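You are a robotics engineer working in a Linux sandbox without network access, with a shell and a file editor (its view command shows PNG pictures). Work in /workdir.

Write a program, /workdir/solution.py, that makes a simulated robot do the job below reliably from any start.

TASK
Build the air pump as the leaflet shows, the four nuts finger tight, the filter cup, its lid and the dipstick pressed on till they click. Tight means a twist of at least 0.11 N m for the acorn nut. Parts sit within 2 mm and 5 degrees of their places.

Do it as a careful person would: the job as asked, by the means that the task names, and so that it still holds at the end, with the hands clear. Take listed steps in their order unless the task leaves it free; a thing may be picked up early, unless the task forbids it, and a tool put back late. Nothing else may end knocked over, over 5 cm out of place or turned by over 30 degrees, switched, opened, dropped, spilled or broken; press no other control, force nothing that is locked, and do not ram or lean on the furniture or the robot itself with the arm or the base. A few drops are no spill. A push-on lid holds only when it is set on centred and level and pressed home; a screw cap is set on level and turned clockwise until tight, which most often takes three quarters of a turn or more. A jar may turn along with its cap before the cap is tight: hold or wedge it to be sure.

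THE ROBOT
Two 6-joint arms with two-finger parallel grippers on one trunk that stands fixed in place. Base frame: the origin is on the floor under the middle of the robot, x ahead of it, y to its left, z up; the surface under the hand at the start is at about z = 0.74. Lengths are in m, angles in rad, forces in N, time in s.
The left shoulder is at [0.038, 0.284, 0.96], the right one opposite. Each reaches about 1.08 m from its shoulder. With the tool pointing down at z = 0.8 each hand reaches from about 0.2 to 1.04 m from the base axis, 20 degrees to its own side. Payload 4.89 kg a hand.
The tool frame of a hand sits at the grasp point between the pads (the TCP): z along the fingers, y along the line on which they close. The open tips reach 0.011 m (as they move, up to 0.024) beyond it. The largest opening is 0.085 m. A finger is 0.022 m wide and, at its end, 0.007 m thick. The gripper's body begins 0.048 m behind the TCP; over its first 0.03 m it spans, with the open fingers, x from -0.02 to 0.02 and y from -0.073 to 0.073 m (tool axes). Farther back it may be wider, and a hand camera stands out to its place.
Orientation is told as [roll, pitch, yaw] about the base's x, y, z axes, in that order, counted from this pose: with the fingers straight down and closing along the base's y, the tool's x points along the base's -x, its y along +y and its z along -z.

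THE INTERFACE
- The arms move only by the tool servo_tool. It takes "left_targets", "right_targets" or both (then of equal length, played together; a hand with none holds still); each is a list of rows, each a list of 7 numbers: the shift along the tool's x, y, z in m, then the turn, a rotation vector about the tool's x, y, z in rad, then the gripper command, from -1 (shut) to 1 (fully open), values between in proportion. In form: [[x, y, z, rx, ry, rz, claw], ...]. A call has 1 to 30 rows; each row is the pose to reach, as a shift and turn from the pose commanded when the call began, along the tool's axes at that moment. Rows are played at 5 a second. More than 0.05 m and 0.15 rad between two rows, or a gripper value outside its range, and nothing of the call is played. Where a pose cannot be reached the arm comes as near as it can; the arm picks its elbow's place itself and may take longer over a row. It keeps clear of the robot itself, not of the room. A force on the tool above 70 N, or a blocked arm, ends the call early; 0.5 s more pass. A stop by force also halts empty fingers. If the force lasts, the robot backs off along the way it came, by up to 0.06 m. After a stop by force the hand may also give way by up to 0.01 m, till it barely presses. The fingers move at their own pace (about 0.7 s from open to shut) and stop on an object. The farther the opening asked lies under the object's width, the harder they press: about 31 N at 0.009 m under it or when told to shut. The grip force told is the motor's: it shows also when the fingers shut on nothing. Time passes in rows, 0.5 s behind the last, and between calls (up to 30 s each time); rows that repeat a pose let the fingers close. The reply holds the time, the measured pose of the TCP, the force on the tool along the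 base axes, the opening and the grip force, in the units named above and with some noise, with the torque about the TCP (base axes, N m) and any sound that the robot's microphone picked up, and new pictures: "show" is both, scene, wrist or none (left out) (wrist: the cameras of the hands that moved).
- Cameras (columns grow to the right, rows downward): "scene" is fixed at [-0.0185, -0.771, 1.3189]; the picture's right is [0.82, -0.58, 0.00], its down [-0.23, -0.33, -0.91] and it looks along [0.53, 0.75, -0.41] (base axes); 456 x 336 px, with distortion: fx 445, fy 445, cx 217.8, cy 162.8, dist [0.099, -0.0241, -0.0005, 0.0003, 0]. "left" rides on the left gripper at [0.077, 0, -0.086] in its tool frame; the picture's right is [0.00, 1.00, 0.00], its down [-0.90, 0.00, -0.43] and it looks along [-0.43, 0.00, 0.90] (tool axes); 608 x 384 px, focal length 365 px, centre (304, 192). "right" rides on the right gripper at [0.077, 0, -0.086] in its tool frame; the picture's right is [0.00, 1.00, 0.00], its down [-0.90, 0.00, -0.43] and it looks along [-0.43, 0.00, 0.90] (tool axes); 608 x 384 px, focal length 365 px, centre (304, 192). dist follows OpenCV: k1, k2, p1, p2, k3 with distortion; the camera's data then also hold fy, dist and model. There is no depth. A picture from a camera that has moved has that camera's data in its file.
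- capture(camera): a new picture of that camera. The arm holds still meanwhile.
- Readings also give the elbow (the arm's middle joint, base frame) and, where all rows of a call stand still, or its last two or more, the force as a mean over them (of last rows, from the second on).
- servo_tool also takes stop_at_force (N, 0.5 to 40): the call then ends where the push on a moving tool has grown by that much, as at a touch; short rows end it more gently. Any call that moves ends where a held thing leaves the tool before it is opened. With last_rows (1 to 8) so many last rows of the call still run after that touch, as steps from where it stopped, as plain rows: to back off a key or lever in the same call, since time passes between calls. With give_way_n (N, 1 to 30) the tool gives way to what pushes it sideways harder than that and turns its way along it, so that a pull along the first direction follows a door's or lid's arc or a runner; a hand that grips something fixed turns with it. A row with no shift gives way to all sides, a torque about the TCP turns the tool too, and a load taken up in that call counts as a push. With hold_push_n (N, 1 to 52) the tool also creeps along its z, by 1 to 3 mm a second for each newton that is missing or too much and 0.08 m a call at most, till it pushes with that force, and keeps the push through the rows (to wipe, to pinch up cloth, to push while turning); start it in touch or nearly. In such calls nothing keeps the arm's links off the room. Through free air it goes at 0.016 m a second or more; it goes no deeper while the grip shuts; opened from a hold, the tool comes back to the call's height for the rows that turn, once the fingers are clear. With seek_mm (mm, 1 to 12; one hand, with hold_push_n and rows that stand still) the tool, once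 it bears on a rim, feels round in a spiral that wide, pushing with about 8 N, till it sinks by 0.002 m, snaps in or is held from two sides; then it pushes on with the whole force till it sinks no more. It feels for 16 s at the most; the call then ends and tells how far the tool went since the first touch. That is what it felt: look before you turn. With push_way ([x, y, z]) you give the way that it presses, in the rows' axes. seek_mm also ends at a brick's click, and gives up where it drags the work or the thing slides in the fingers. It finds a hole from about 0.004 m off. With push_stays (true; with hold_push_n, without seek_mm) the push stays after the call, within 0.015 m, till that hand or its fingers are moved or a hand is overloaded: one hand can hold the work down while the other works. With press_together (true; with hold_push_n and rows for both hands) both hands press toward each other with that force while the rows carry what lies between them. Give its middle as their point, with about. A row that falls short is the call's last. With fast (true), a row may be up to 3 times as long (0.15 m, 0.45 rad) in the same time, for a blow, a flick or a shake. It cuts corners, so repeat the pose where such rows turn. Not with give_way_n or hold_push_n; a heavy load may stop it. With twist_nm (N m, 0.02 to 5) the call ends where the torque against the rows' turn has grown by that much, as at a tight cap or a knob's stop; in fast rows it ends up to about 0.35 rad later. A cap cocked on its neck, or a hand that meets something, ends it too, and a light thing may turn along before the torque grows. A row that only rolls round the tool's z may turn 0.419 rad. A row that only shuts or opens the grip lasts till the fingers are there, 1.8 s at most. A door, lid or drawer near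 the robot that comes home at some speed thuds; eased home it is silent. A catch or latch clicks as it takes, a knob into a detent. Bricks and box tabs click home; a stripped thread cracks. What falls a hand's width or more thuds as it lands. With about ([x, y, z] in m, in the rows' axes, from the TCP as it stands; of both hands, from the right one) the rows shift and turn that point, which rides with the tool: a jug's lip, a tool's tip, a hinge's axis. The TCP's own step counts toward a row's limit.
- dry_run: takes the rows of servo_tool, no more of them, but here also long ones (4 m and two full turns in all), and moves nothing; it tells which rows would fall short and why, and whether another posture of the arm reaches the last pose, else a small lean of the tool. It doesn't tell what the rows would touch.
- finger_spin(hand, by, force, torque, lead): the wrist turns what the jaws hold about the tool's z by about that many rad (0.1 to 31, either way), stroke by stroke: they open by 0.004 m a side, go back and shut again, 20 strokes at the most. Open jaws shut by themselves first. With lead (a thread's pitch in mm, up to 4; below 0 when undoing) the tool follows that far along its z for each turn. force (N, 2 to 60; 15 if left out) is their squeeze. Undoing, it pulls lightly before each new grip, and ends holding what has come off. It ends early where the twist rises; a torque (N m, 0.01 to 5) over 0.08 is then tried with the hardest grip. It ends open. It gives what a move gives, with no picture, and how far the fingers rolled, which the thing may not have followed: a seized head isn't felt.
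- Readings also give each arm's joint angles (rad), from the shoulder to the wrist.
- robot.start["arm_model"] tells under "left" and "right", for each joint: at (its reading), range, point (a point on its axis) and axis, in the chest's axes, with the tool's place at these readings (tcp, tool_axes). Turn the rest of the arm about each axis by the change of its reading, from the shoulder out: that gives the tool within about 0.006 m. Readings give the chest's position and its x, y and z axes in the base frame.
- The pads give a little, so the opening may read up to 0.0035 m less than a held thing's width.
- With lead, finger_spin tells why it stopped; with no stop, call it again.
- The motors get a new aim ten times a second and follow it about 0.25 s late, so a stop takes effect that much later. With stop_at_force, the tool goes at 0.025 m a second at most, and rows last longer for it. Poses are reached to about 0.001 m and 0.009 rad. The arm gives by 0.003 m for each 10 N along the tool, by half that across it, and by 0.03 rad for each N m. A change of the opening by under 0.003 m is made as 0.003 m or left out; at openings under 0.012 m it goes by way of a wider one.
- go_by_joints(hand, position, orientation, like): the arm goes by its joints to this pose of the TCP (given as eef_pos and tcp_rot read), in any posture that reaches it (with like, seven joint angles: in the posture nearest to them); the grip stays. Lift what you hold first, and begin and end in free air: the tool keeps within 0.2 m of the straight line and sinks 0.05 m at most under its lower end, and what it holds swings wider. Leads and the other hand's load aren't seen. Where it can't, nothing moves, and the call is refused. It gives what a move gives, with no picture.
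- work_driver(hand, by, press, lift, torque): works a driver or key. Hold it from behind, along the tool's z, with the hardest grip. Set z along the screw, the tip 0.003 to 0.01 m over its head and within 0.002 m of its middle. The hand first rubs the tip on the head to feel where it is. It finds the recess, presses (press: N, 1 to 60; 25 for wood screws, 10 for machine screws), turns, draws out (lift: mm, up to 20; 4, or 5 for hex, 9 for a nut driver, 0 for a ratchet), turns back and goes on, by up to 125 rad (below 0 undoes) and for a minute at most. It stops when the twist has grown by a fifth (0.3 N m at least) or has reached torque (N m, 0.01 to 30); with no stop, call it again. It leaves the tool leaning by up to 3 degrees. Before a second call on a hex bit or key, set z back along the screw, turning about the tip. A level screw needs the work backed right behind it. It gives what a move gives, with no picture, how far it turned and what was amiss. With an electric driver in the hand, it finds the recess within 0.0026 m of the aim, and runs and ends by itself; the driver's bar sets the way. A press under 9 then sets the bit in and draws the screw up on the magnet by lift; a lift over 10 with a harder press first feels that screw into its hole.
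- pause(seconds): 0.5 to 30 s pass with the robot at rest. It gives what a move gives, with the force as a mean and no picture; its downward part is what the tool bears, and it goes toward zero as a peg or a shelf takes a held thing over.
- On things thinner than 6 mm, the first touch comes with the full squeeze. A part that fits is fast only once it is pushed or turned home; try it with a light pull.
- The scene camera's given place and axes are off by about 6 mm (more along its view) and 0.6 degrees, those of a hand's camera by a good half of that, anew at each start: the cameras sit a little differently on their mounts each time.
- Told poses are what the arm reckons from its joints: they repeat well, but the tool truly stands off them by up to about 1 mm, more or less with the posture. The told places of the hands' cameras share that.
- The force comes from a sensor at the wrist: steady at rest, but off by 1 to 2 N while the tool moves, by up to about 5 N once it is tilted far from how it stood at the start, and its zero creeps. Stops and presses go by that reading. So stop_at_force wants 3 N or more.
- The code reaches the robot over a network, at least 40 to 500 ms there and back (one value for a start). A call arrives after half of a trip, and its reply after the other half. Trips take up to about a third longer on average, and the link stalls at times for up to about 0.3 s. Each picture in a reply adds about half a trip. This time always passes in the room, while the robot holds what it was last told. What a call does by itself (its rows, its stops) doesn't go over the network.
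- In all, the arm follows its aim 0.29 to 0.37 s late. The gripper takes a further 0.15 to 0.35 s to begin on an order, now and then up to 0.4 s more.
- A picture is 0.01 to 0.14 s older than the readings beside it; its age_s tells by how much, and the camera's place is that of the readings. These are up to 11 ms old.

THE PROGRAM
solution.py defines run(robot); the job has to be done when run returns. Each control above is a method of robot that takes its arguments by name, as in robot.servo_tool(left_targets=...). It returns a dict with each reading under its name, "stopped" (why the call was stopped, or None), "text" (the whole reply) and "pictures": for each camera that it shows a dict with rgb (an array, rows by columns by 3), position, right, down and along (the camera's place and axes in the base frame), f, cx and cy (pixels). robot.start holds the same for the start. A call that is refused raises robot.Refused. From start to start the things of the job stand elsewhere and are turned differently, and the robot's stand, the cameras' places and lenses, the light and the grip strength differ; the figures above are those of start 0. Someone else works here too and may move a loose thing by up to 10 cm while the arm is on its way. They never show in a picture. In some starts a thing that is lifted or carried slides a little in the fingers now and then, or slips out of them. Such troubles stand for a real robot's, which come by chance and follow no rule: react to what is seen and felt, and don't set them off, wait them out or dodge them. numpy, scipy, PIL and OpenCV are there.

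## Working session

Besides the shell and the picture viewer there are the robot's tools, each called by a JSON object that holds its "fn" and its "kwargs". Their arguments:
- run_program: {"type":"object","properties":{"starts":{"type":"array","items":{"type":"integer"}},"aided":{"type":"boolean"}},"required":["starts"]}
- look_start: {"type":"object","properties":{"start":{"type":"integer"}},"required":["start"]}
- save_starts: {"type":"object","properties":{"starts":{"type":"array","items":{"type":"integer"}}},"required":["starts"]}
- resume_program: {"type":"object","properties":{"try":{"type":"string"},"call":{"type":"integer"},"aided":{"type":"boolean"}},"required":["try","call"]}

Start 0 reads:
time_s: 0.0
left_eef_pos: [0.5739, 0.2023, 1.0962]
left_tcp_rot: [0.0, 0.0, 0.0]
left_ft_force: [0.0, 0.0, 0.0]
left_wrist_torque: [0.0, 0.0, 0.0]
left_finger_gap: 0.0852
left_gripper_force: 0.0
left_joint angles: [0.157, 0.122, 0.0, 1.56, 1.682, 1.571, 0.157]
left_elbow: [0.11, 0.4047, 1.3819]
right_eef_pos: [0.532, -0.2766, 1.1033]
right_tcp_rot: [0.0, 0.0, -0.002]
right_ft_force: [0.0, 0.0, 0.0]
right_wrist_torque: [0.0, 0.0, 0.0]
right_finger_gap: 0.0852
right_gripper_force: 0.0
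right_joint angles: [0.021, -0.037, 0.0, 1.709, 1.672, 1.571, 0.023]
right_elbow: [0.0442, -0.4131, 1.3851]
chest position: [-0.0, 0.0001, 0.9601]
chest axes: [[1.0, -0.0004, 0.0], [0.0004, 1.0, 0.0], [0.0, 0.0, 1.0]]
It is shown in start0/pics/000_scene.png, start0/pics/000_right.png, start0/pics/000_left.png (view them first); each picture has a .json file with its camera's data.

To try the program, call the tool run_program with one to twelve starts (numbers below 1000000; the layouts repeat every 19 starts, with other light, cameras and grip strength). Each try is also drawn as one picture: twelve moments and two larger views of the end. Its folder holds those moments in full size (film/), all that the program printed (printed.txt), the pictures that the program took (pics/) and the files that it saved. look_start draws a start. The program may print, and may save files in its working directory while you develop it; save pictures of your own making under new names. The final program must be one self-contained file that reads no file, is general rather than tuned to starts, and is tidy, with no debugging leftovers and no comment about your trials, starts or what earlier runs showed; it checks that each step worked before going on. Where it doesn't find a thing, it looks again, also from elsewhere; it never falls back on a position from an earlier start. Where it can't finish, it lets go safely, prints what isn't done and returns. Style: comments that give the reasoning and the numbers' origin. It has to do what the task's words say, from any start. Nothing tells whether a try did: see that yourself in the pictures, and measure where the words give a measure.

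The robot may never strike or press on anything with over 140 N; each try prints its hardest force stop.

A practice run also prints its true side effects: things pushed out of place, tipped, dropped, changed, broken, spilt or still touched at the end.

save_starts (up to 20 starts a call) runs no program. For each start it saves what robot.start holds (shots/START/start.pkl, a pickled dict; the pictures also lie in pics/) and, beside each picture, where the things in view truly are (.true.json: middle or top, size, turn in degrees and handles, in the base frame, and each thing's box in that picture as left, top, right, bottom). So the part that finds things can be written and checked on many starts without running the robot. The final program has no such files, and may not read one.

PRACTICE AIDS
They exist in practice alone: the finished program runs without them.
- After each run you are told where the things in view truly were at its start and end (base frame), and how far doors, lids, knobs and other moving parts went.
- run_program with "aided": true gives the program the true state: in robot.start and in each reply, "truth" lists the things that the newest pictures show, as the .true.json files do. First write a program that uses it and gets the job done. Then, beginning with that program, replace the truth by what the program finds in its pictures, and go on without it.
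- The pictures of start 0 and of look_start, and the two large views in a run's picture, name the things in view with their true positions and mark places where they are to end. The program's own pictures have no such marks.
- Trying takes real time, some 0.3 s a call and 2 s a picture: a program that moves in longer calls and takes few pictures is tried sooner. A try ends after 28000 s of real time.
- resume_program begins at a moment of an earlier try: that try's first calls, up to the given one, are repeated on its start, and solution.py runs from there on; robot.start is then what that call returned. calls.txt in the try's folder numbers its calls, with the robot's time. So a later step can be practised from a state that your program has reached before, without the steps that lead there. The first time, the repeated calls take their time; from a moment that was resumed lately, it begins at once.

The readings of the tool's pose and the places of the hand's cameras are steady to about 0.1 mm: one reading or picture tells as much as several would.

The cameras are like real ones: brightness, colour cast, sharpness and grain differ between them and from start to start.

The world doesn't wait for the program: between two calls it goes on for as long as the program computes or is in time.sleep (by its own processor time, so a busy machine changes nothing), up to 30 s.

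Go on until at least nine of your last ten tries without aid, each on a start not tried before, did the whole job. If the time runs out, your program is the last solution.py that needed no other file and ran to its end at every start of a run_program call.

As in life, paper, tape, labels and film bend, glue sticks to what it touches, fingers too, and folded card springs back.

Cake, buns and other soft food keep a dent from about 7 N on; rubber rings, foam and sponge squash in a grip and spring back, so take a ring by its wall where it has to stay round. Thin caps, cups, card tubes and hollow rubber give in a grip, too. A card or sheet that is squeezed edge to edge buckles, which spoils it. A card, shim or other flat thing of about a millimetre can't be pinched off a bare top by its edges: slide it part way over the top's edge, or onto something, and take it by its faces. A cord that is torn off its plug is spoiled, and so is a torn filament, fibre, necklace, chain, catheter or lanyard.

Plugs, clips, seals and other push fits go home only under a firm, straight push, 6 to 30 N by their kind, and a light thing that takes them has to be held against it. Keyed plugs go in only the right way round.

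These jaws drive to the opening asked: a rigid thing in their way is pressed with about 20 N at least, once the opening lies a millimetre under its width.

```bash
cd /workdir; ls -laR . | head -50; cat start0/pics/*.json; nproc; free -g; python3 -V; pip list 2>/dev/null
```

```text
.:
total 16
drwxr-xr-x  4 agent agent 4096 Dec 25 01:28 .
drwxr-xr-x 22 root  root  4096 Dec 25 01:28 ..
drwxr-xr-x  2 agent agent 4096 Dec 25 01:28 pics
drwxr-xr-x  3 agent agent 4096 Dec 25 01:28 start0

./pics:
total 8
drwxr-xr-x 2 agent agent 4096 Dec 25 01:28 .
drwxr-xr-x 4 agent agent 4096 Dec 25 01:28 ..

./start0:
total 12
drwxr-xr-x 3 agent agent 4096 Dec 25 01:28 .
drwxr-xr-x 4 agent agent 4096 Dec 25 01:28 ..
drwxr-xr-x 2 agent agent 4096 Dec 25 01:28 pics

./start0/pics:
total 1016
drwxr-xr-x 2 agent agent   4096 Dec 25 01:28 .
drwxr-xr-x 3 agent agent   4096 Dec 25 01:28 ..
-rw-r--r-- 1 agent agent    195 Jan  1  1970 000_left.json
-rw-r--r-- 1 agent agent 390093 Jan  1  1970 000_left.png
-rw-r--r-- 1 agent agent    197 Jan  1  1970 000_right.json
-rw-r--r-- 1 agent agent 365491 Jan  1  1970 000_right.png
-rw-r--r-- 1 agent agent    277 Jan  1  1970 000_scene.json
-rw-r--r-- 1 agent agent 253974 Jan  1  1970 000_scene.png
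{"position": [0.497, 0.2031, 1.1832], "right": [0.0006, 1.0, -0.0015], "down": [0.9029, 0.0001, 0.4297], "along": [0.4297, -0.0016, -0.9029], "f": 364.8, "cx": 304.0, "cy": 192.0, "age_s": 0.036}{"position": [0.4555, -0.2763, 1.1899], "right": [0.0025, 1.0, -0.0007], "down": [0.9029, -0.002, 0.4298], "along": [0.4298, -0.0018, -0.9029], "f": 364.8, "cx": 304.0, "cy": 192.0, "age_s": 0.045}{"position": [-0.0185, -0.771, 1.3189], "right": [0.8172, -0.5764, 0.0], "down": [-0.2346, -0.3326, -0.9134], "along": [0.5265, 0.7464, -0.4071], "f": 445.0, "cx": 217.8, "cy": 162.8, "fy": 445.0, "dist": [0.099, -0.0241, -0.0005, 0.0003, 0], "model": "radial", "age_s": 0.118}2
               total        used        free      shared  buff/cache   available
Mem:               3           0           3           0           0           3
Swap:              0           0           0
Python 3.13.15
```

View /workdir/start0/pics/000_scene.png

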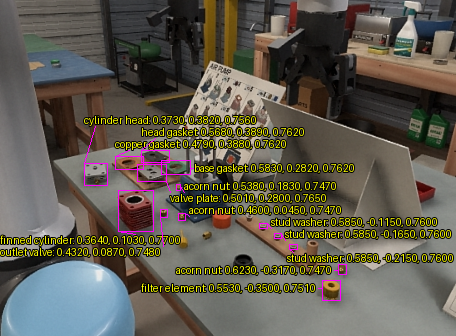

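View /workdir/start0/pics/000_right.png

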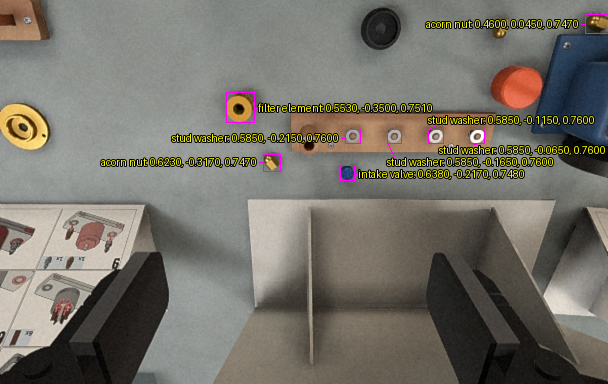

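View /workdir/start0/pics/000_left.png

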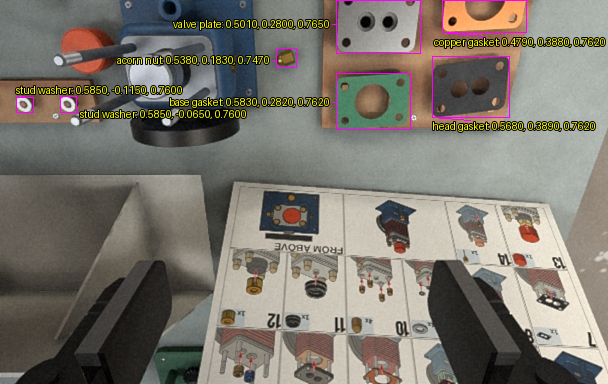

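{"fn": "save_starts", "kwargs": {"starts": [0,1,2,3,4,5,6,7,8,9,10,11,12,13,14,15,16,17,18]}}

```text
shots/0: start.pkl, pics/000_scene.true.json, pics/000_right.true.json, pics/000_left.true.json
shots/1: start.pkl, pics/000_scene.true.json, pics/000_right.true.json, pics/000_left.true.json
shots/2: start.pkl, pics/000_scene.true.json, pics/000_right.true.json, pics/000_left.true.json
shots/3: start.pkl, pics/000_scene.true.json, pics/000_right.true.json, pics/000_left.true.json
shots/4: start.pkl, pics/000_scene.true.json, pics/000_right.true.json, pics/000_left.true.json
shots/5: start.pkl, pics/000_scene.true.json, pics/000_right.true.json, pics/000_left.true.json
shots/6: start.pkl, pics/000_scene.true.json, pics/000_right.true.json, pics/000_left.true.json
shots/7: start.pkl, pics/000_scene.true.json, pics/000_right.true.json, pics/000_left.true.json
shots/8: start.pkl, pics/000_scene.true.json, pics/000_right.true.json, pics/000_left.true.json
shots/9: start.pkl, pics/000_scene.true.json, pics/000_right.true.json, pics/000_left.true.json
shots/10: start.pkl, pics/000_scene.true.json, pics/000_right.true.json, pics/000_left.true.json
shots/11: start.pkl, pics/000_scene.true.json, pics/000_right.true.json, pics/000_left.true.json
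shots/12: start.pkl, pics/000_scene.true.json, pics/000_right.true.json, pics/000_left.true.json
shots/13: start.pkl, pics/000_scene.true.json, pics/000_right.true.json, pics/000_left.true.json
shots/14: start.pkl, pics/000_scene.true.json, pics/000_right.true.json, pics/000_left.true.json
shots/15: start.pkl, pics/000_scene.true.json, pics/000_right.true.json, pics/000_left.true.json
shots/16: start.pkl, pics/000_scene.true.json, pics/000_right.true.json, pics/000_left.true.json
shots/17: start.pkl, pics/000_scene.true.json, pics/000_right.true.json, pics/000_left.true.json
shots/18: start.pkl, pics/000_scene.true.json, pics/000_right.true.json, pics/000_left.true.json
```

```bash
cd /workdir; ls -R shots/0; python3 -c "
import json,glob
for f in sorted(glob.glob('shots/0/pics/*.true.json')):
    print(f); print(open(f).read()[:2500])
"; python3 -c "import cv2,scipy,numpy,PIL; print(cv2.__version__,scipy.__version__,numpy.__version__,PIL.__version__)"; python3 -c "import torch"; python3 -c "import sklearn";python3 -c "import matplotlib"; which gcc g++ cc
```

```text
shots/0:
pics
start.pkl

shots/0/pics:
000_left.json
000_left.png
000_left.true.json
000_right.json
000_right.png
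000_right.true.json
000_scene.json
000_scene.png
000_scene.true.json
shots/0/pics/000_left.true.json
{"time_s": 0.0, "things": [{"name": "base gasket", "centre": [0.583, 0.282, 0.762], "size": [0.082, 0.058, 0.002], "yaw": -86.0, "tilt": 0, "foot_top_z": [0.761, 0.762], "box": [336, 73, 410, 129]}, {"name": "copper gasket", "centre": [0.479, 0.388, 0.762], "size": [0.082, 0.058, 0.002], "yaw": -87.0, "tilt": 0, "foot_top_z": [0.761, 0.763], "box": [442, 0, 526, 32]}, {"name": "head gasket", "centre": [0.568, 0.389, 0.762], "size": [0.082, 0.058, 0.002], "yaw": -83.0, "tilt": 0, "foot_top_z": [0.761, 0.762], "box": [432, 56, 509, 117]}, {"name": "valve plate", "centre": [0.501, 0.28, 0.765], "size": [0.082, 0.058, 0.008], "yaw": -90.0, "tilt": 0, "foot_top_z": [0.761, 0.769], "box": [336, 0, 420, 53]}, {"name": "finned cylinder", "centre": [0.364, 0.103, 0.77], "size": [0.082, 0.058, 0.06], "yaw": -92.0, "tilt": 0, "foot_top_z": [0.74, 0.8]}, {"name": "intake valve", "centre": [0.638, -0.217, 0.748], "size": [0.017, 0.017, 0.016], "yaw": 170.0, "tilt": 0, "foot_top_z": [0.74, 0.756]}, {"name": "outlet valve", "centre": [0.432, 0.087, 0.748], "size": [0.017, 0.017, 0.016], "yaw": 65.0, "tilt": 0, "foot_top_z": [0.74, 0.756]}, {"name": "cylinder head", "centre": [0.373, 0.382, 0.756], "size": [0.099, 0.058, 0.033], "yaw": -108.0, "tilt": 0, "foot_top_z": [0.74, 0.773]}, {"name": "stud washer", "centre": [0.585, -0.065, 0.76], "size": [0.017, 0.017, 0.002], "yaw": -90.0, "tilt": 0, "foot_top_z": [0.759, 0.761], "box": [60, 96, 76, 112]}, {"name": "stud washer", "centre": [0.585, -0.115, 0.76], "size": [0.017, 0.017, 0.002], "yaw": -90.0, "tilt": 0, "foot_top_z": [0.759, 0.761], "box": [16, 97, 33, 112]}, {"name": "stud washer", "centre": [0.585, -0.165, 0.76], "size": [0.017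, 0.017, 0.002], "yaw": -90.0, "tilt": 0, "foot_top_z": [0.759, 0.761]}, {"name": "stud washer", "centre": [0.585, -0.215, 0.76], "size": [0.017, 0.017, 0.002], "yaw": -90.0, "tilt": 0, "foot_top_z": [0.759, 0.761]}, {"name": "filter element", "centre": [0.553, -0.35, 0.751], "size": [0.03, 0.03, 0.023], "yaw": 110.0, "tilt": 0, "foot_top_z": [0.74, 0.763]}, {"name": "acorn nut", "centre": [0.46, 0.045, 0.747], "size": [0.016, 0.014, 0.02], "yaw": -16.0, "tilt": 90, "foot_top_z": [0.74, 0.754]}, {"name": "acorn nut", "centre": [0.538, 0.183, 0.747], "size": [0.016, 0.014, 0.02], "yaw": 19.0, "tilt": 90, "foot_top_z": [0.74, 0.754], "box": [276, 48, 296, 67]}, {"name": "acorn nut", "centre": [0.623, -0.317, 0.747], "size": [0.016, 0.014, 0.02], "yaw": -53.0, "tilt": 90, "foot_top_z": [0.74,
shots/0/pics/000_right.true.json
{"time_s": 0.0, "things": [{"name": "base gasket", "centre": [0.583, 0.282, 0.762], "size": [0.082, 0.058, 0.002], "yaw": -86.0, "tilt": 0, "foot_top_z": [0.761, 0.762]}, {"name": "copper gasket", "centre": [0.479, 0.388, 0.762], "size": [0.082, 0.058, 0.002], "yaw": -87.0, "tilt": 0, "foot_top_z": [0.761, 0.763]}, {"name": "head gasket", "centre": [0.568, 0.389, 0.762], "size": [0.082, 0.058, 0.002], "yaw": -83.0, "tilt": 0, "foot_top_z": [0.761, 0.762]}, {"name": "valve plate", "centre": [0.501, 0.28, 0.765], "size": [0.082, 0.058, 0.008], "yaw": -90.0, "tilt": 0, "foot_top_z": [0.761, 0.769]}, {"name": "finned cylinder", "centre": [0.364, 0.103, 0.77], "size": [0.082, 0.058, 0.06], "yaw": -92.0, "tilt": 0, "foot_top_z": [0.74, 0.8]}, {"name": "intake valve", "centre": [0.638, -0.217, 0.748], "size": [0.017, 0.017, 0.016], "yaw": 170.0, "tilt": 0, "foot_top_z": [0.74, 0.756], "box": [340, 165, 354, 180]}, {"name": "outlet valve", "centre": [0.432, 0.087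, 0.748], "size": [0.017, 0.017, 0.016], "yaw": 65.0, "tilt": 0, "foot_top_z": [0.74, 0.756]}, {"name": "cylinder head", "centre": [0.373, 0.382, 0.756], "size": [0.099, 0.058, 0.033], "yaw": -108.0, "tilt": 0, "foot_top_z": [0.74, 0.773]}, {"name": "stud washer", "centre": [0.585, -0.065, 0.76], "size": [0.017, 0.017, 0.002], "yaw": -90.0, "tilt": 0, "foot_top_z": [0.759, 0.761], "box": [469, 129, 484, 143]}, {"name": "stud washer", "centre": [0.585, -0.115, 0.76], "size": [0.017, 0.017, 0.002], "yaw": -90.0, "tilt": 0, "foot_top_z": [0.759, 0.761], "box": [428, 129, 443, 143]}, {"name": "stud washer", "centre": [0.585, -0.165, 0.76], "size": [0.017, 0.017, 0.002], "yaw": -90.0, "tilt": 0, "foot_top_z": [0.759, 0.761], "box": [387, 129, 401, 143]}, {"name": "stud washer", "centre": [0.585, -0.215, 0.76], "size": [0.017, 0.017, 0.002], "yaw": -90.0, "tilt": 0, "foot_top_z": [0.759, 0.761], "box": [345, 129, 360, 143]}, {"name": "filter element", "centre": [0.553, -0.35, 0.751], "size": [0.03, 0.03, 0.023], "yaw": 110.0, "tilt": 0, "foot_top_z": [0.74, 0.763], "box": [226, 92, 254, 122]}, {"name": "acorn nut", "centre": [0.46, 0.045, 0.747], "size": [0.016, 0.014, 0.02], "yaw": -16.0, "tilt": 90, "foot_top_z": [0.74, 0.754], "box": [585, 14, 608, 33]}, {"name": "acorn nut", "centre": [0.538, 0.183, 0.747], "size": [0.016, 0.014, 0.02], "yaw": 19.0, "tilt": 90, "foot_top_z": [0.74, 0.754]}, {"name": "acorn nut", "centre": [0.623, -0.317, 0.747], "size": [0.016, 0.014, 0.02], "yaw": -53.0, "tilt": 90, "foot_t
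shots/0/pics/000_scene.true.json
{"time_s": 0.0, "things": [{"name": "base gasket", "centre": [0.583, 0.282, 0.762], "size": [0.082, 0.058, 0.002], "yaw": -86.0, "tilt": 0, "foot_top_z": [0.761, 0.762], "box": [161, 160, 190, 174]}, {"name": "copper gasket", "centre": [0.479, 0.388, 0.762], "size": [0.082, 0.058, 0.002], "yaw": -87.0, "tilt": 0, "foot_top_z": [0.761, 0.763], "box": [115, 156, 143, 169]}, {"name": "head gasket", "centre": [0.568, 0.389, 0.762], "size": [0.082, 0.058, 0.002], "yaw": -83.0, "tilt": 0, "foot_top_z": [0.761, 0.762], "box": [141, 150, 169, 162]}, {"name": "valve plate", "centre": [0.501, 0.28, 0.765], "size": [0.082, 0.058, 0.008], "yaw": -90.0, "tilt": 0, "foot_top_z": [0.761, 0.769], "box": [137, 164, 166, 181]}, {"name": "finned cylinder", "centre": [0.364, 0.103, 0.77], "size": [0.082, 0.058, 0.06], "yaw": -92.0, "tilt": 0, "foot_top_z": [0.74, 0.8], "box": [118, 190, 153, 231]}, {"name": "intake valve", "centre": [0.638, -0.217, 0.748], "size": [0.017, 0.017, 0.016], "yaw": 170.0, "tilt": 0, "foot_top_z": [0.74, 0.756]}, {"name": "outlet valve", "centre": [0.432, 0.087, 0.748], "size": [0.017, 0.017, 0.016], "yaw": 65.0, "tilt": 0, "foot_top_z": [0.74, 0.756], "box": [160, 209, 167, 217]}, {"name": "cylinder head", "centre": [0.373, 0.382, 0.756], "size": [0.099, 0.058, 0.033], "yaw": -108.0, "tilt": 0, "foot_top_z": [0.74, 0.773], "box": [84, 163, 107, 185]}, {"name": "stud washer", "centre": [0.585, -0.065, 0.76], "size": [0.017, 0.017, 0.002], "yaw": -90.0, "tilt": 0, "foot_top_z": [0.759, 0.761]}, {"name": "stud washer", "centre": [0.585, -0.115, 0.76], "size": [0.017, 0.017, 0.002], "yaw": -90.0, "tilt": 0, "foot_top_z": [0.759, 0.761], "box": [259, 223, 267, 228]}, {"name": "stud washer", "centre": [0.585, -0.165, 0.76], "size": [0.017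, 0.017, 0.002], "yaw": -90.0, "tilt": 0, "foot_top_z": [0.759, 0.761], "box": [274, 233, 281, 238]}, {"name": "stud washer", "centre": [0.585, -0.215, 0.76], "size": [0.017, 0.017, 0.002], "yaw": -90.0, "tilt": 0, "foot_top_z": [0.759, 0.761], "box": [289, 244, 297, 249]}, {"name": "filter element", "centre": [0.553, -0.35, 0.751], "size": [0.03, 0.03, 0.023], "yaw": 110.0, "tilt": 0, "foot_top_z": [0.74, 0.763], "box": [322, 280, 340, 300]}, {"name": "acorn nut", "centre": [0.46, 0.045, 0.747], "size": [0.016, 0.014, 0.02], "yaw": -16.0, "tilt": 90, "foot_top_z": [0.74, 0.754], "box": [178, 213, 185, 220]}, {"name": "acorn nut", "centre": [0.538, 0.183, 0.747], "size": [0.016, 0.014, 0.02], "yaw": 19.0, "tilt": 90, "f
4.12.0 1.16.1 2.3.5 12.3.0Traceback (most recent call last):
  File "<string>", line 1, in <module>
    import torch
ModuleNotFoundError: No module named 'torch'
Traceback (most recent call last):
  File "<string>", line 1, in <module>
    import sklearn
ModuleNotFoundError: No module named 'sklearn'
Traceback (most recent call last):
  File "<string>", line 1, in <module>
    import matplotlib
ModuleNotFoundError: No module named 'matplotlib'
which: no gcc in (/usr/local/sbin:/usr/local/bin:/usr/sbin:/usr/bin:/sbin:/bin)
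which: no g++ in (/usr/local/sbin:/usr/local/bin:/usr/sbin:/usr/bin:/sbin:/bin)
which: no cc in (/usr/local/sbin:/usr/local/bin:/usr/sbin:/usr/bin:/sbin:/bin)
```

```bash
cd /workdir; python3 -c "
import json,glob,pickle
d=json.load(open('shots/0/pics/000_left.true.json'))
print(d.keys())
for t in d['things']: print({k:v for k,v in t.items() if k!='box'})
for k in d:
    if k!='things': print(k,d[k])
s=pickle.load(open('shots/0/start.pkl','rb'))
for k,v in s.items():
    if k not in('pictures','text'): print(k,str(v)[:1500])
print(s['pictures']['left'].keys())
"
mkdir -p v
python3 -c "
import cv2,numpy as np
ims=[cv2.imread(f'shots/{i}/pics/000_scene.png') for i in range(12)]
cv2.imwrite('v/a.png',np.vstack([np.hstack(ims[i*4:i*4+4]) for i in range(3)]))
"
```

```text
dict_keys(['time_s', 'things'])
{'name': 'base gasket', 'centre': [0.583, 0.282, 0.762], 'size': [0.082, 0.058, 0.002], 'yaw': -86.0, 'tilt': 0, 'foot_top_z': [0.761, 0.762]}
{'name': 'copper gasket', 'centre': [0.479, 0.388, 0.762], 'size': [0.082, 0.058, 0.002], 'yaw': -87.0, 'tilt': 0, 'foot_top_z': [0.761, 0.763]}
{'name': 'head gasket', 'centre': [0.568, 0.389, 0.762], 'size': [0.082, 0.058, 0.002], 'yaw': -83.0, 'tilt': 0, 'foot_top_z': [0.761, 0.762]}
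{'name': 'valve plate', 'centre': [0.501, 0.28, 0.765], 'size': [0.082, 0.058, 0.008], 'yaw': -90.0, 'tilt': 0, 'foot_top_z': [0.761, 0.769]}
{'name': 'finned cylinder', 'centre': [0.364, 0.103, 0.77], 'size': [0.082, 0.058, 0.06], 'yaw': -92.0, 'tilt': 0, 'foot_top_z': [0.74, 0.8]}
{'name': 'intake valve', 'centre': [0.638, -0.217, 0.748], 'size': [0.017, 0.017, 0.016], 'yaw': 170.0, 'tilt': 0, 'foot_top_z': [0.74, 0.756]}
{'name': 'outlet valve', 'centre': [0.432, 0.087, 0.748], 'size': [0.017, 0.017, 0.016], 'yaw': 65.0, 'tilt': 0, 'foot_top_z': [0.74, 0.756]}
{'name': 'cylinder head', 'centre': [0.373, 0.382, 0.756], 'size': [0.099, 0.058, 0.033], 'yaw': -108.0, 'tilt': 0, 'foot_top_z': [0.74, 0.773]}
{'name': 'stud washer', 'centre': [0.585, -0.065, 0.76], 'size': [0.017, 0.017, 0.002], 'yaw': -90.0, 'tilt': 0, 'foot_top_z': [0.759, 0.761]}
{'name': 'stud washer', 'centre': [0.585, -0.115, 0.76], 'size': [0.017, 0.017, 0.002], 'yaw': -90.0, 'tilt': 0, 'foot_top_z': [0.759, 0.761]}
{'name': 'stud washer', 'centre': [0.585, -0.165, 0.76], 'size': [0.017, 0.017, 0.002], 'yaw': -90.0, 'tilt': 0, 'foot_top_z': [0.759, 0.761]}
{'name': 'stud washer', 'centre': [0.585, -0.215, 0.76], 'size': [0.017, 0.017, 0.002], 'yaw': -90.0, 'tilt': 0, 'foot_top_z': [0.759, 0.761]}
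{'name': 'filter element', 'centre': [0.553, -0.35, 0.751], 'size': [0.03, 0.03, 0.023], 'yaw': 110.0, 'tilt': 0, 'foot_top_z': [0.74, 0.763]}
{'name': 'acorn nut', 'centre': [0.46, 0.045, 0.747], 'size': [0.016, 0.014, 0.02], 'yaw': -16.0, 'tilt': 90, 'foot_top_z': [0.74, 0.754]}
{'name': 'acorn nut', 'centre': [0.538, 0.183, 0.747], 'size': [0.016, 0.014, 0.02], 'yaw': 19.0, 'tilt': 90, 'foot_top_z': [0.74, 0.754]}
{'name': 'acorn nut', 'centre': [0.623, -0.317, 0.747], 'size': [0.016, 0.014, 0.02], 'yaw': -53.0, 'tilt': 90, 'foot_top_z': [0.74, 0.754]}
time_s 0.0
stopped None
time_s 0.0
left_eef_pos [0.5739, 0.2023, 1.0962]
left_tcp_rot [0.0, 0.0, 0.0]
left_ft_force [0.0, 0.0, 0.0]
left_wrist_torque [0.0, 0.0, 0.0]
left_finger_gap 0.0852
left_gripper_force 0.0
left_joint angles [0.157, 0.122, 0.0, 1.56, 1.682, 1.571, 0.157]
left_elbow [0.11, 0.4047, 1.3819]
right_eef_pos [0.532, -0.2766, 1.1033]
right_tcp_rot [0.0, 0.0, -0.002]
right_ft_force [0.0, 0.0, 0.0]
right_wrist_torque [0.0, 0.0, 0.0]
right_finger_gap 0.0852
right_gripper_force 0.0
right_joint angles [0.021, -0.037, 0.0, 1.709, 1.672, 1.571, 0.023]
right_elbow [0.0442, -0.4131, 1.3851]
chest position [-0.0, 0.0001, 0.9601]
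chest axes [[1.0, -0.0004, 0.0], [0.0004, 1.0, 0.0], [0.0, 0.0, 1.0]]
arm_model {'left': {'at': [0.1576, 0.12217, 0.0, 1.55998, 1.68267, 1.57062, 0.15725], 'range': [[-2.96706, 2.96706], [-1.65806, 1.95477], [0.0, 0.0], [0.03491, 2.86234], [-1.15192, 4.76475], [-2.96706, 2.96706], [-3.05433, 3.05433]], 'point': [[0.06, 0.42, 0.0], [0.0383, 0.2837, 0.0], [0.0383, 0.2837, 0.0], [0.11, 0.405, 0.4218], [0.4948, 0.3438, 0.3783], [0.4748, 0.2184, 0.3783], [0.5737, 0.2027, 0.2784]], 'axis': [[0.0, 0.0, -1.0], [0.1569, 0.9876, 0.0], [0.0, 0.0, 0.0], [0.1569, 0.9876, 0.0], [-0.1569, -0.9876, 0.0], [0.9876, -0.1569, 0.0006], [-0.0006, 0.0003, 1.0]], 'slides': [False, False, False, False, False, False, False], 'tcp': [0.5737, 0.2026, 0.1363], 'tool_axes': [[-1.0, 0.0003, -0.0006], [0.0003, 1.0, -0.0003], [0.0006, -0.0003, -1.0]]}, 'right': {'at': [0.02025, -0.03613, 0.0, 1.70815, 1.67272, 1.57027, 0.02217], 'range': [[-2.96706, 2.96706], [-1.65806, 1.95477], [0.0, 0.0], [0.03491, 2.86234], [-1.15192, 4.76475], [-2.96706, 2.96706], [-3.05433, 3.05433]], 'point': [[0.06, -0.42, 0.0], [0.0572, -0.282, 0.0], [0.0572, -0.282, 0.0], [0.0445, -0.4133, 0.4247], [0.4344, -0.4054, 0.3851], [0.4318, -0.2784, 0.3851], [0.5319, -0.2764, 0.2852]], 'axis': [[0.0, 0.0, 1.0], [-0.0202, 0.9998, 0.0], [0.0, 0.0, 0.0], [-0.0202, 0.9998, 0.0], [0.0202, -0.9998, 0.0], [-0.9998, -0.0202, -0.0007], [0.0007, 0.0005, -1.0]], 'slides': [False, False, False, False, False, False, False], 'tcp': [0.532, -0.2763, 0.1431], 'tool_axes': [[-1.0, 0.002, -0.0007], [0.002, 1.0, 0.0005], [0.0007, 0.000
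dict_keys(['position', 'right', 'down', 'along', 'f', 'cx', 'cy', 'age_s', 'rgb'])
```

View /workdir/v/a.png

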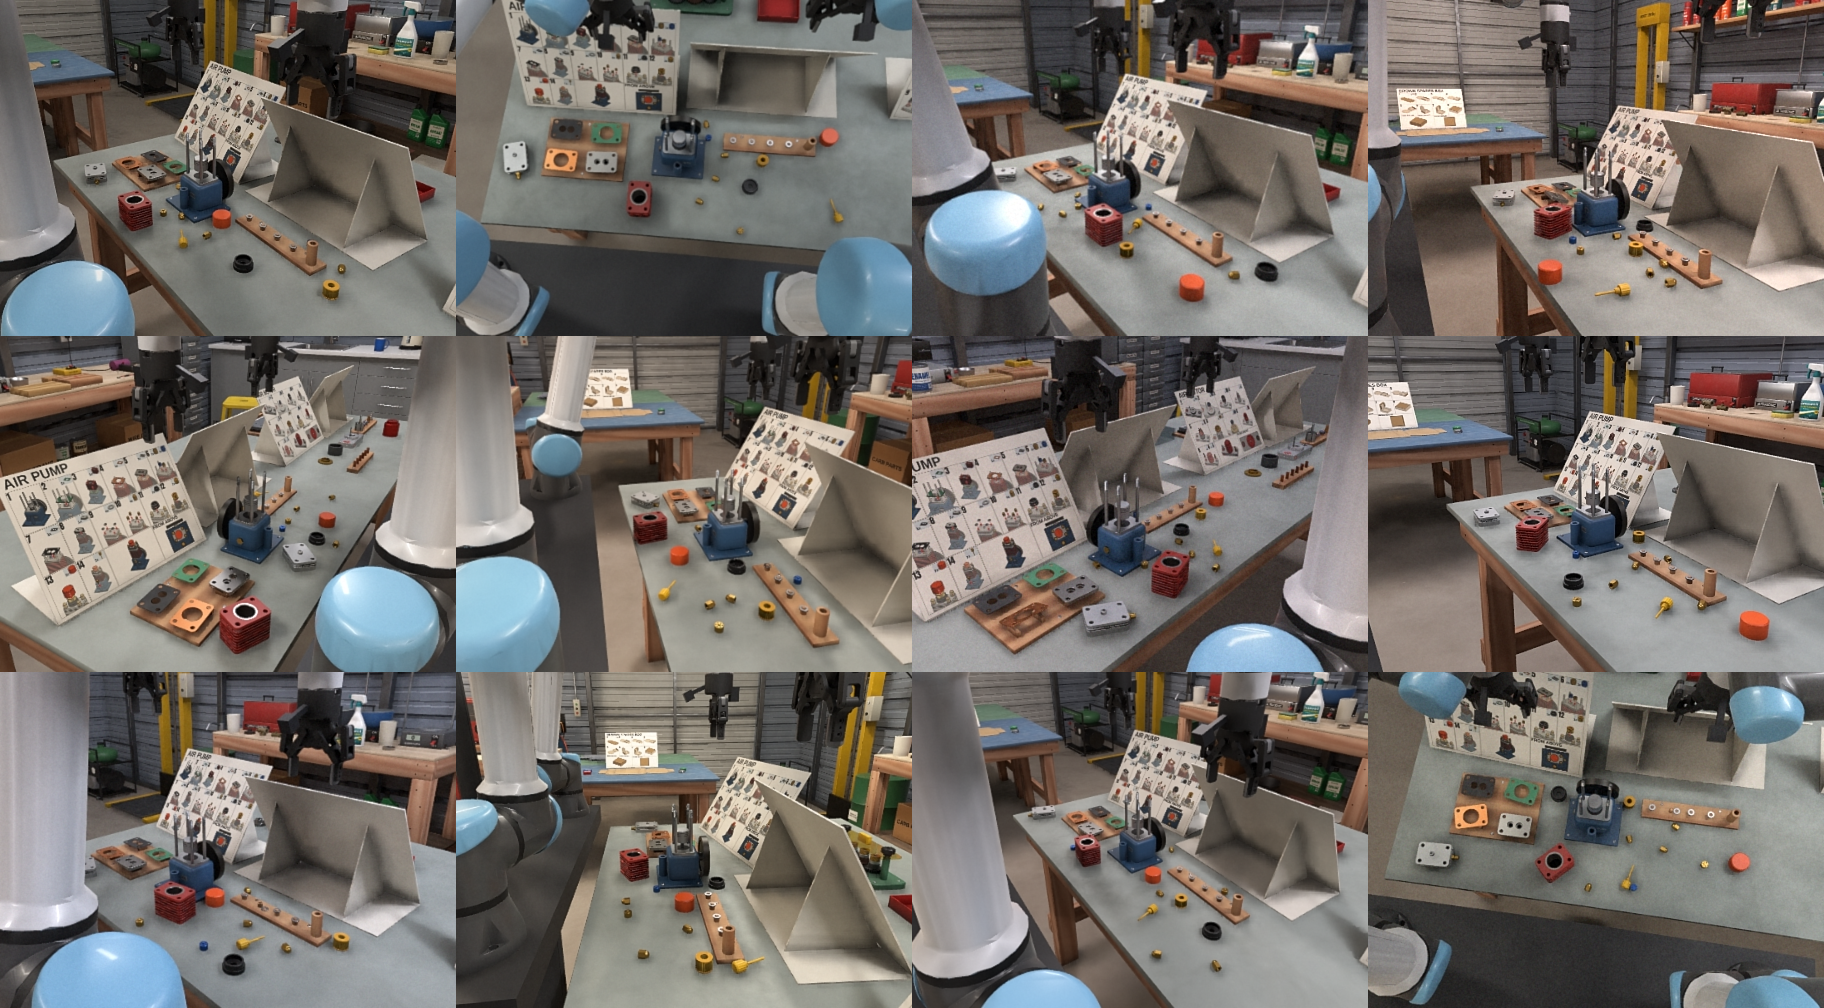

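```bash
cd /workdir; mkdir -p dev; cat > dev/lib0.py <<'EOF'
import numpy as np, cv2, pickle, time
from scipy.spatial.transform import Rotation as Rot
R0=np.diag([-1.,1,-1])
def rpy2R(r): return Rot.from_euler('xyz',r).as_matrix()@R0
def R2rpy(R): return Rot.from_matrix(R@R0.T).as_euler('xyz')
def ori(yaw=0,pitch=0,roll=0): return rpy2R(np.radians([roll,pitch,yaw]))
CAM=np.array([0.077,0,-0.086])
class Arm:
    def __init__(s,robot,name):
        s.r=robot; s.n=name; s.last=robot.start
        s.p=np.array(robot.start[name+'_eef_pos']); s.R=rpy2R(robot.start[name+'_tcp_rot']); s.g=min(1,robot.start[name+'_finger_gap']/0.0425-1)
    def meas(s): return np.array(s.last[s.n+'_eef_pos']), rpy2R(s.last[s.n+'_tcp_rot'])
    def move(s,p=None,R=None,g=None,step=0.04,astep=0.14,hold=0,**kw):
        p=s.p if p is None else np.array(p,float); R=s.R if R is None else R
        if g is not None: s.g=float(np.clip(g/0.0425-1,-1,1))
        rv=Rot.from_matrix(s.R.T@R).as_rotvec()
        n=max(1,int(np.ceil(max(np.linalg.norm(p-s.p)/step,np.linalg.norm(rv)/astep))))
        poses=[(s.p+(p-s.p)*k/n, s.R@Rot.from_rotvec(rv*k/n).as_matrix()) for k in range(1,n+1)]
        poses+= [poses[-1]]*hold
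        while poses:
            ch,poses=poses[:30],poses[30:]
            rows=[[*map(float,s.R.T@(q-s.p)),*map(float,Rot.from_matrix(s.R.T@Q).as_rotvec()),s.g] for q,Q in ch]
            s.last=s.r.servo_tool(**{s.n+'_targets':rows},**kw)
            if s.last['stopped']:
                s.p,s.R=s.meas(); print('stopped',s.last['stopped']); break
            s.p,s.R=ch[-1]
        return s.last
    def cam_at(s,target,dist,yaw=0,pitch=25.45):
        R=ori(yaw,pitch); al=R@np.array([-0.4297,0,0.9029])
        c=np.array(target)-dist*al
        return c-R@CAM,R
    def shot(s,name=None):
        r=s.r.capture(camera=s.n); pic=r['pictures'][s.n]
        if name: pickle.dump(r,open(name+'.pkl','wb'))
        return r
EOF
cat dev/lib0.py - > solution.py <<'EOF'
def run(robot):
    L=Arm(robot,'left')
    for i,(t,d,pt) in enumerate([((0.76,0.36,0.86),0.33,-15),((0.79,0.46,0.91),0.19,-15),((0.79,0.28,0.91),0.19,-15),((0.73,0.28,0.81),0.19,-15),((0.73,0.46,0.81),0.19,-15)]):
        p,R=L.cam_at(t,d,0,pt)
        r=L.move(p,R,hold=1)
        print(p,R2rpy(R),r['left_eef_pos'],r['left_tcp_rot'])
        r=L.shot()
        if i==0: print(r['text']); print(r.keys())
        if i==0: break
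EOF
```

```text
(no output)
```

{"fn": "run_program", "kwargs": {"starts": [0], "aided": true}}

```text
start 0: the program ran to its end; ended at 2 s after 2 calls; force stops 0; side effects: none; picture: runs/002_start0/film.png
truly, at the start (base frame, m): base gasket middle [0.583, 0.282, 0.762], turned -86.0 degrees; copper gasket middle [0.479, 0.388, 0.762], turned -87.0 degrees; head gasket middle [0.568, 0.389, 0.762], turned -83.0 degrees; valve plate middle [0.501, 0.28, 0.765], turned -90.0 degrees; finned cylinder middle [0.364, 0.103, 0.77], turned -92.0 degrees; intake valve middle [0.638, -0.217, 0.748], turned 170.0 degrees; outlet valve middle [0.432, 0.087, 0.748], turned 65.0 degrees; cylinder head middle [0.373, 0.382, 0.756], turned -108.0 degrees; stud washer middle [0.585, -0.065, 0.76], turned -90.0 degrees; stud washer middle [0.585, -0.115, 0.76], turned -90.0 degrees; stud washer middle [0.585, -0.165, 0.76], turned -90.0 degrees; stud washer middle [0.585, -0.215, 0.76], turned -90.0 degrees; filter element middle [0.553, -0.35, 0.751], turned 110.0 degrees; acorn nut middle [0.46, 0.045, 0.747], turned -16.0 degrees; acorn nut middle [0.538, 0.183, 0.747], turned 19.0 degrees; acorn nut middle [0.623, -0.317, 0.747], turned -53.0 degrees
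truly, at the end (base frame, m): base gasket middle [0.583, 0.282, 0.762], turned -86.0 degrees; copper gasket middle [0.479, 0.388, 0.762], turned -87.0 degrees; head gasket middle [0.568, 0.389, 0.762], turned -83.0 degrees; valve plate middle [0.501, 0.28, 0.765], turned -90.0 degrees; finned cylinder middle [0.364, 0.103, 0.77], turned -92.0 degrees; intake valve middle [0.638, -0.217, 0.748], turned 170.0 degrees; outlet valve middle [0.432, 0.087, 0.748], turned 65.0 degrees; cylinder head middle [0.373, 0.382, 0.756], turned -108.0 degrees; stud washer middle [0.585, -0.065, 0.76], turned -90.0 degrees; stud washer middle [0.585, -0.115, 0.76], turned -90.0 degrees; stud washer middle [0.585, -0.165, 0.76], turned -90.0 degrees; stud washer middle [0.585, -0.215, 0.76], turned -90.0 degrees; filter element middle [0.553, -0.35, 0.751], turned 110.0 degrees; acorn nut middle [0.46, 0.045, 0.747], turned -16.0 degrees; acorn nut middle [0.538, 0.183, 0.747], turned 19.0 degrees; acorn nut middle [0.623, -0.317, 0.747], turned -53.0 degrees
[0.64254853 0.36       1.04796301] [ 0.         -0.26179939  0.        ] [0.6424, 0.3601, 1.0482] [-0.002, -0.259, -0.001]
taken
dict_keys(['stopped', 'text', 'taken', 'truth', 'pictures'])
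```

```bash
cd /workdir; ls -R runs/002_start0; cat runs/002_start0/calls.txt
```

```text
runs/002_start0:
calls.txt
film
film.png
pics
printed.txt
solution.py

runs/002_start0/film:
00_0s.png
01_0s.png
02_0s.png
03_0s.png
04_0s.png
05_0s.png
06_2s.png
07_2s.png
08_2s.png
09_2s.png
10_2s.png
11_2s.png

runs/002_start0/pics:
000_left.json
000_left.png
000_right.json
000_right.png
000_scene.json
000_scene.png
002_left.json
002_left.png
1 2.0 s servo_tool
2 2.1 s capture
```

View /workdir/runs/002_start0/pics/002_left.png

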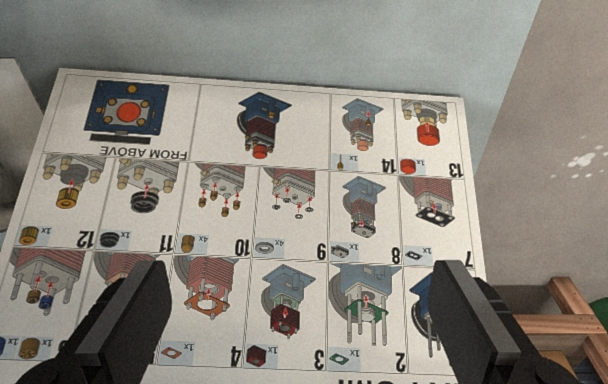

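```bash
cd /workdir; cat > dev/geo.py <<'EOF'
import json,cv2,numpy as np
def load(p):
    d=json.load(open(p+'.json')); d['rgb']=cv2.imread(p+'.png')[:,:,::-1].copy(); return d
def ray(d,u,v):
    return np.array(d['along'])+(u-d['cx'])/d['f']*np.array(d['right'])+(v-d['cy'])/d['f']*np.array(d['down'])
def onz(d,u,v,z):
    r=ray(d,u,v); c=np.array(d['position']); return c+r*(z-c[2])/r[2]
def proj(d,P):
    q=np.array(P)-d['position']; z=q@np.array(d['along'])
    return np.stack([d['cx']+d['f']*(q@np.array(d['right']))/z,d['cy']+d['f']*(q@np.array(d['down']))/z],-1)
def tri(obs):
    A=np.zeros((3,3));b=np.zeros(3)
    for d,u,v in obs:
        r=ray(d,u,v);r/=np.linalg.norm(r);M=np.eye(3)-np.outer(r,r);A+=M;b+=M@d['position']
    return np.linalg.solve(A,b)
def rect(d,o,ex,ey,w,h):
    u,v=np.meshgrid(np.arange(w),np.arange(h)); P=np.array(o)+u[...,None]*np.array(ex)+v[...,None]*np.array(ey)
    q=proj(d,P).astype(np.float32)
    return cv2.remap(d['rgb'][:,:,::-1],q[...,0],q[...,1],cv2.INTER_CUBIC)
EOF
python3 -c "
import sys; sys.path.insert(0,'dev')
from geo import *
a=load('runs/002_start0/pics/000_left');b=load('runs/002_start0/pics/002_left')
print(onz(b,60,68,.74),onz(b,464,97,.74))
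print(tri([(a,233,182),(b,60,68)]),tri([(a,550,204),(b,464,97)]))
print(tri([(a,291,216),(b,128,112)]))
print(tri([(a,364,314),(b,189,244)]))
print(tri([(a,350,322),(b,185,243)]))
print(tri([(a,233,318),(b,29,236)]))
"
```

```text
[0.69208387 0.1052989  0.74      ] [0.72486426 0.53463935 0.74      ]
[0.69007394 0.10938315 0.74616716] [0.71947902 0.52908831 0.75196982]
[0.71750447 0.186312   0.78837685]
[0.77002076 0.26391642 0.90691443]
[0.79261203 0.25209531 0.89024932]
[0.76972164 0.13086362 0.90541298]
```

```bash
cd /workdir; cat dev/lib0.py - > solution.py <<'EOF'
def run(robot):
    L=Arm(robot,'left')
    o=np.array([0.692,0.107,0.745]); ey=np.array([0.075,0.997,0]); 
    a=np.radians(62); up=np.array([0.997*np.cos(a),-0.075*np.cos(a),np.sin(a)]); n=np.cross(up,ey); n*=np.sign(n[2])
    print(n)
    L.move([0.6,0.3,1.05],ori(-4,-15))
    for h in (0.235,0.145,0.06):
        for w in (0.35,0.21,0.075):
            t=o+w*ey+h*up
            pt=-52 if h>0.1 else -45
            R=ori(-4.3,pt); ax=R@np.array([-0.2,0,0.98])
            c=t-0.14*ax; p=c-R@CAM
            print(p,(p-o)@n)
            r=L.move(p,R,hold=1,stop_at_force=None) if False else L.move(p,R,hold=1)
            L.shot()
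EOF
```

```text
(no output)
```

{"fn": "run_program", "kwargs": {"starts": [0]}}

```text
start 0: the program ran to its end; ended at 21 s after 19 calls; force stops 0; side effects: none; picture: runs/003_start0/film.png
truly, at the start (base frame, m): base gasket middle [0.583, 0.282, 0.762], turned -86.0 degrees; copper gasket middle [0.479, 0.388, 0.762], turned -87.0 degrees; head gasket middle [0.568, 0.389, 0.762], turned -83.0 degrees; valve plate middle [0.501, 0.28, 0.765], turned -90.0 degrees; finned cylinder middle [0.364, 0.103, 0.77], turned -92.0 degrees; intake valve middle [0.638, -0.217, 0.748], turned 170.0 degrees; outlet valve middle [0.432, 0.087, 0.748], turned 65.0 degrees; cylinder head middle [0.373, 0.382, 0.756], turned -108.0 degrees; stud washer middle [0.585, -0.065, 0.76], turned -90.0 degrees; stud washer middle [0.585, -0.115, 0.76], turned -90.0 degrees; stud washer middle [0.585, -0.165, 0.76], turned -90.0 degrees; stud washer middle [0.585, -0.215, 0.76], turned -90.0 degrees; filter element middle [0.553, -0.35, 0.751], turned 110.0 degrees; acorn nut middle [0.46, 0.045, 0.747], turned -16.0 degrees; acorn nut middle [0.538, 0.183, 0.747], turned 19.0 degrees; acorn nut middle [0.623, -0.317, 0.747], turned -53.0 degrees
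truly, at the end (base frame, m): base gasket middle [0.583, 0.282, 0.762], turned -86.0 degrees; copper gasket middle [0.479, 0.388, 0.762], turned -87.0 degrees; head gasket middle [0.568, 0.389, 0.762], turned -83.0 degrees; valve plate middle [0.501, 0.28, 0.765], turned -90.0 degrees; finned cylinder middle [0.364, 0.103, 0.77], turned -92.0 degrees; intake valve middle [0.638, -0.217, 0.748], turned 170.0 degrees; outlet valve middle [0.432, 0.087, 0.748], turned 65.0 degrees; cylinder head middle [0.373, 0.382, 0.756], turned -108.0 degrees; stud washer middle [0.585, -0.065, 0.76], turned -90.0 degrees; stud washer middle [0.585, -0.115, 0.76], turned -90.0 degrees; stud washer middle [0.585, -0.165, 0.76], turned -90.0 degrees; stud washer middle [0.585, -0.215, 0.76], turned -90.0 degrees; filter element middle [0.553, -0.35, 0.751], turned 110.0 degrees; acorn nut middle [0.46, 0.045, 0.747], turned -16.0 degrees; acorn nut middle [0.538, 0.183, 0.747], turned 19.0 degrees; acorn nut middle [0.623, -0.317, 0.747], turned -53.0 degrees
[-0.88029875  0.06622107  0.46929974]
[0.81809475 0.44843875 1.02262708] 0.041899700463990525
[0.80759475 0.30885875 1.02262708] 0.0418997004639905
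[0.79746975 0.17426375 1.02262708] 0.041899700463990636
[0.77596907 0.45160769 0.9431618 ] 0.041899700463990726
[0.76546907 0.31202769 0.9431618 ] 0.0418997004639907
[0.75534407 0.17743269 0.9431618 ] 0.04189970046399073
[0.74478253 0.45395402 0.86882896] 0.03462416431668492
[0.73428253 0.31437402 0.86882896] 0.034624164316684886
[0.72415753 0.17977902 0.86882896] 0.034624164316684934
```

```bash
cd /workdir; python3 -c "
import sys,glob; sys.path.insert(0,'dev')
from geo import *
fs=sorted(glob.glob('runs/003_start0/pics/0*_left.png'))[1:]
o=np.array([0.692,0.107,0.745]); ey=np.array([0.075,0.997,0]); 
a=np.radians(62); up=np.array([0.997*np.cos(a),-0.075*np.cos(a),np.sin(a)])
ims=[cv2.imread(f)[::-1,::-1] for f in fs]
cv2.imwrite('v/a.png',np.vstack([np.hstack(ims[i*3:i*3+3]) for i in range(3)]))
"
```

```text
(no output)
```

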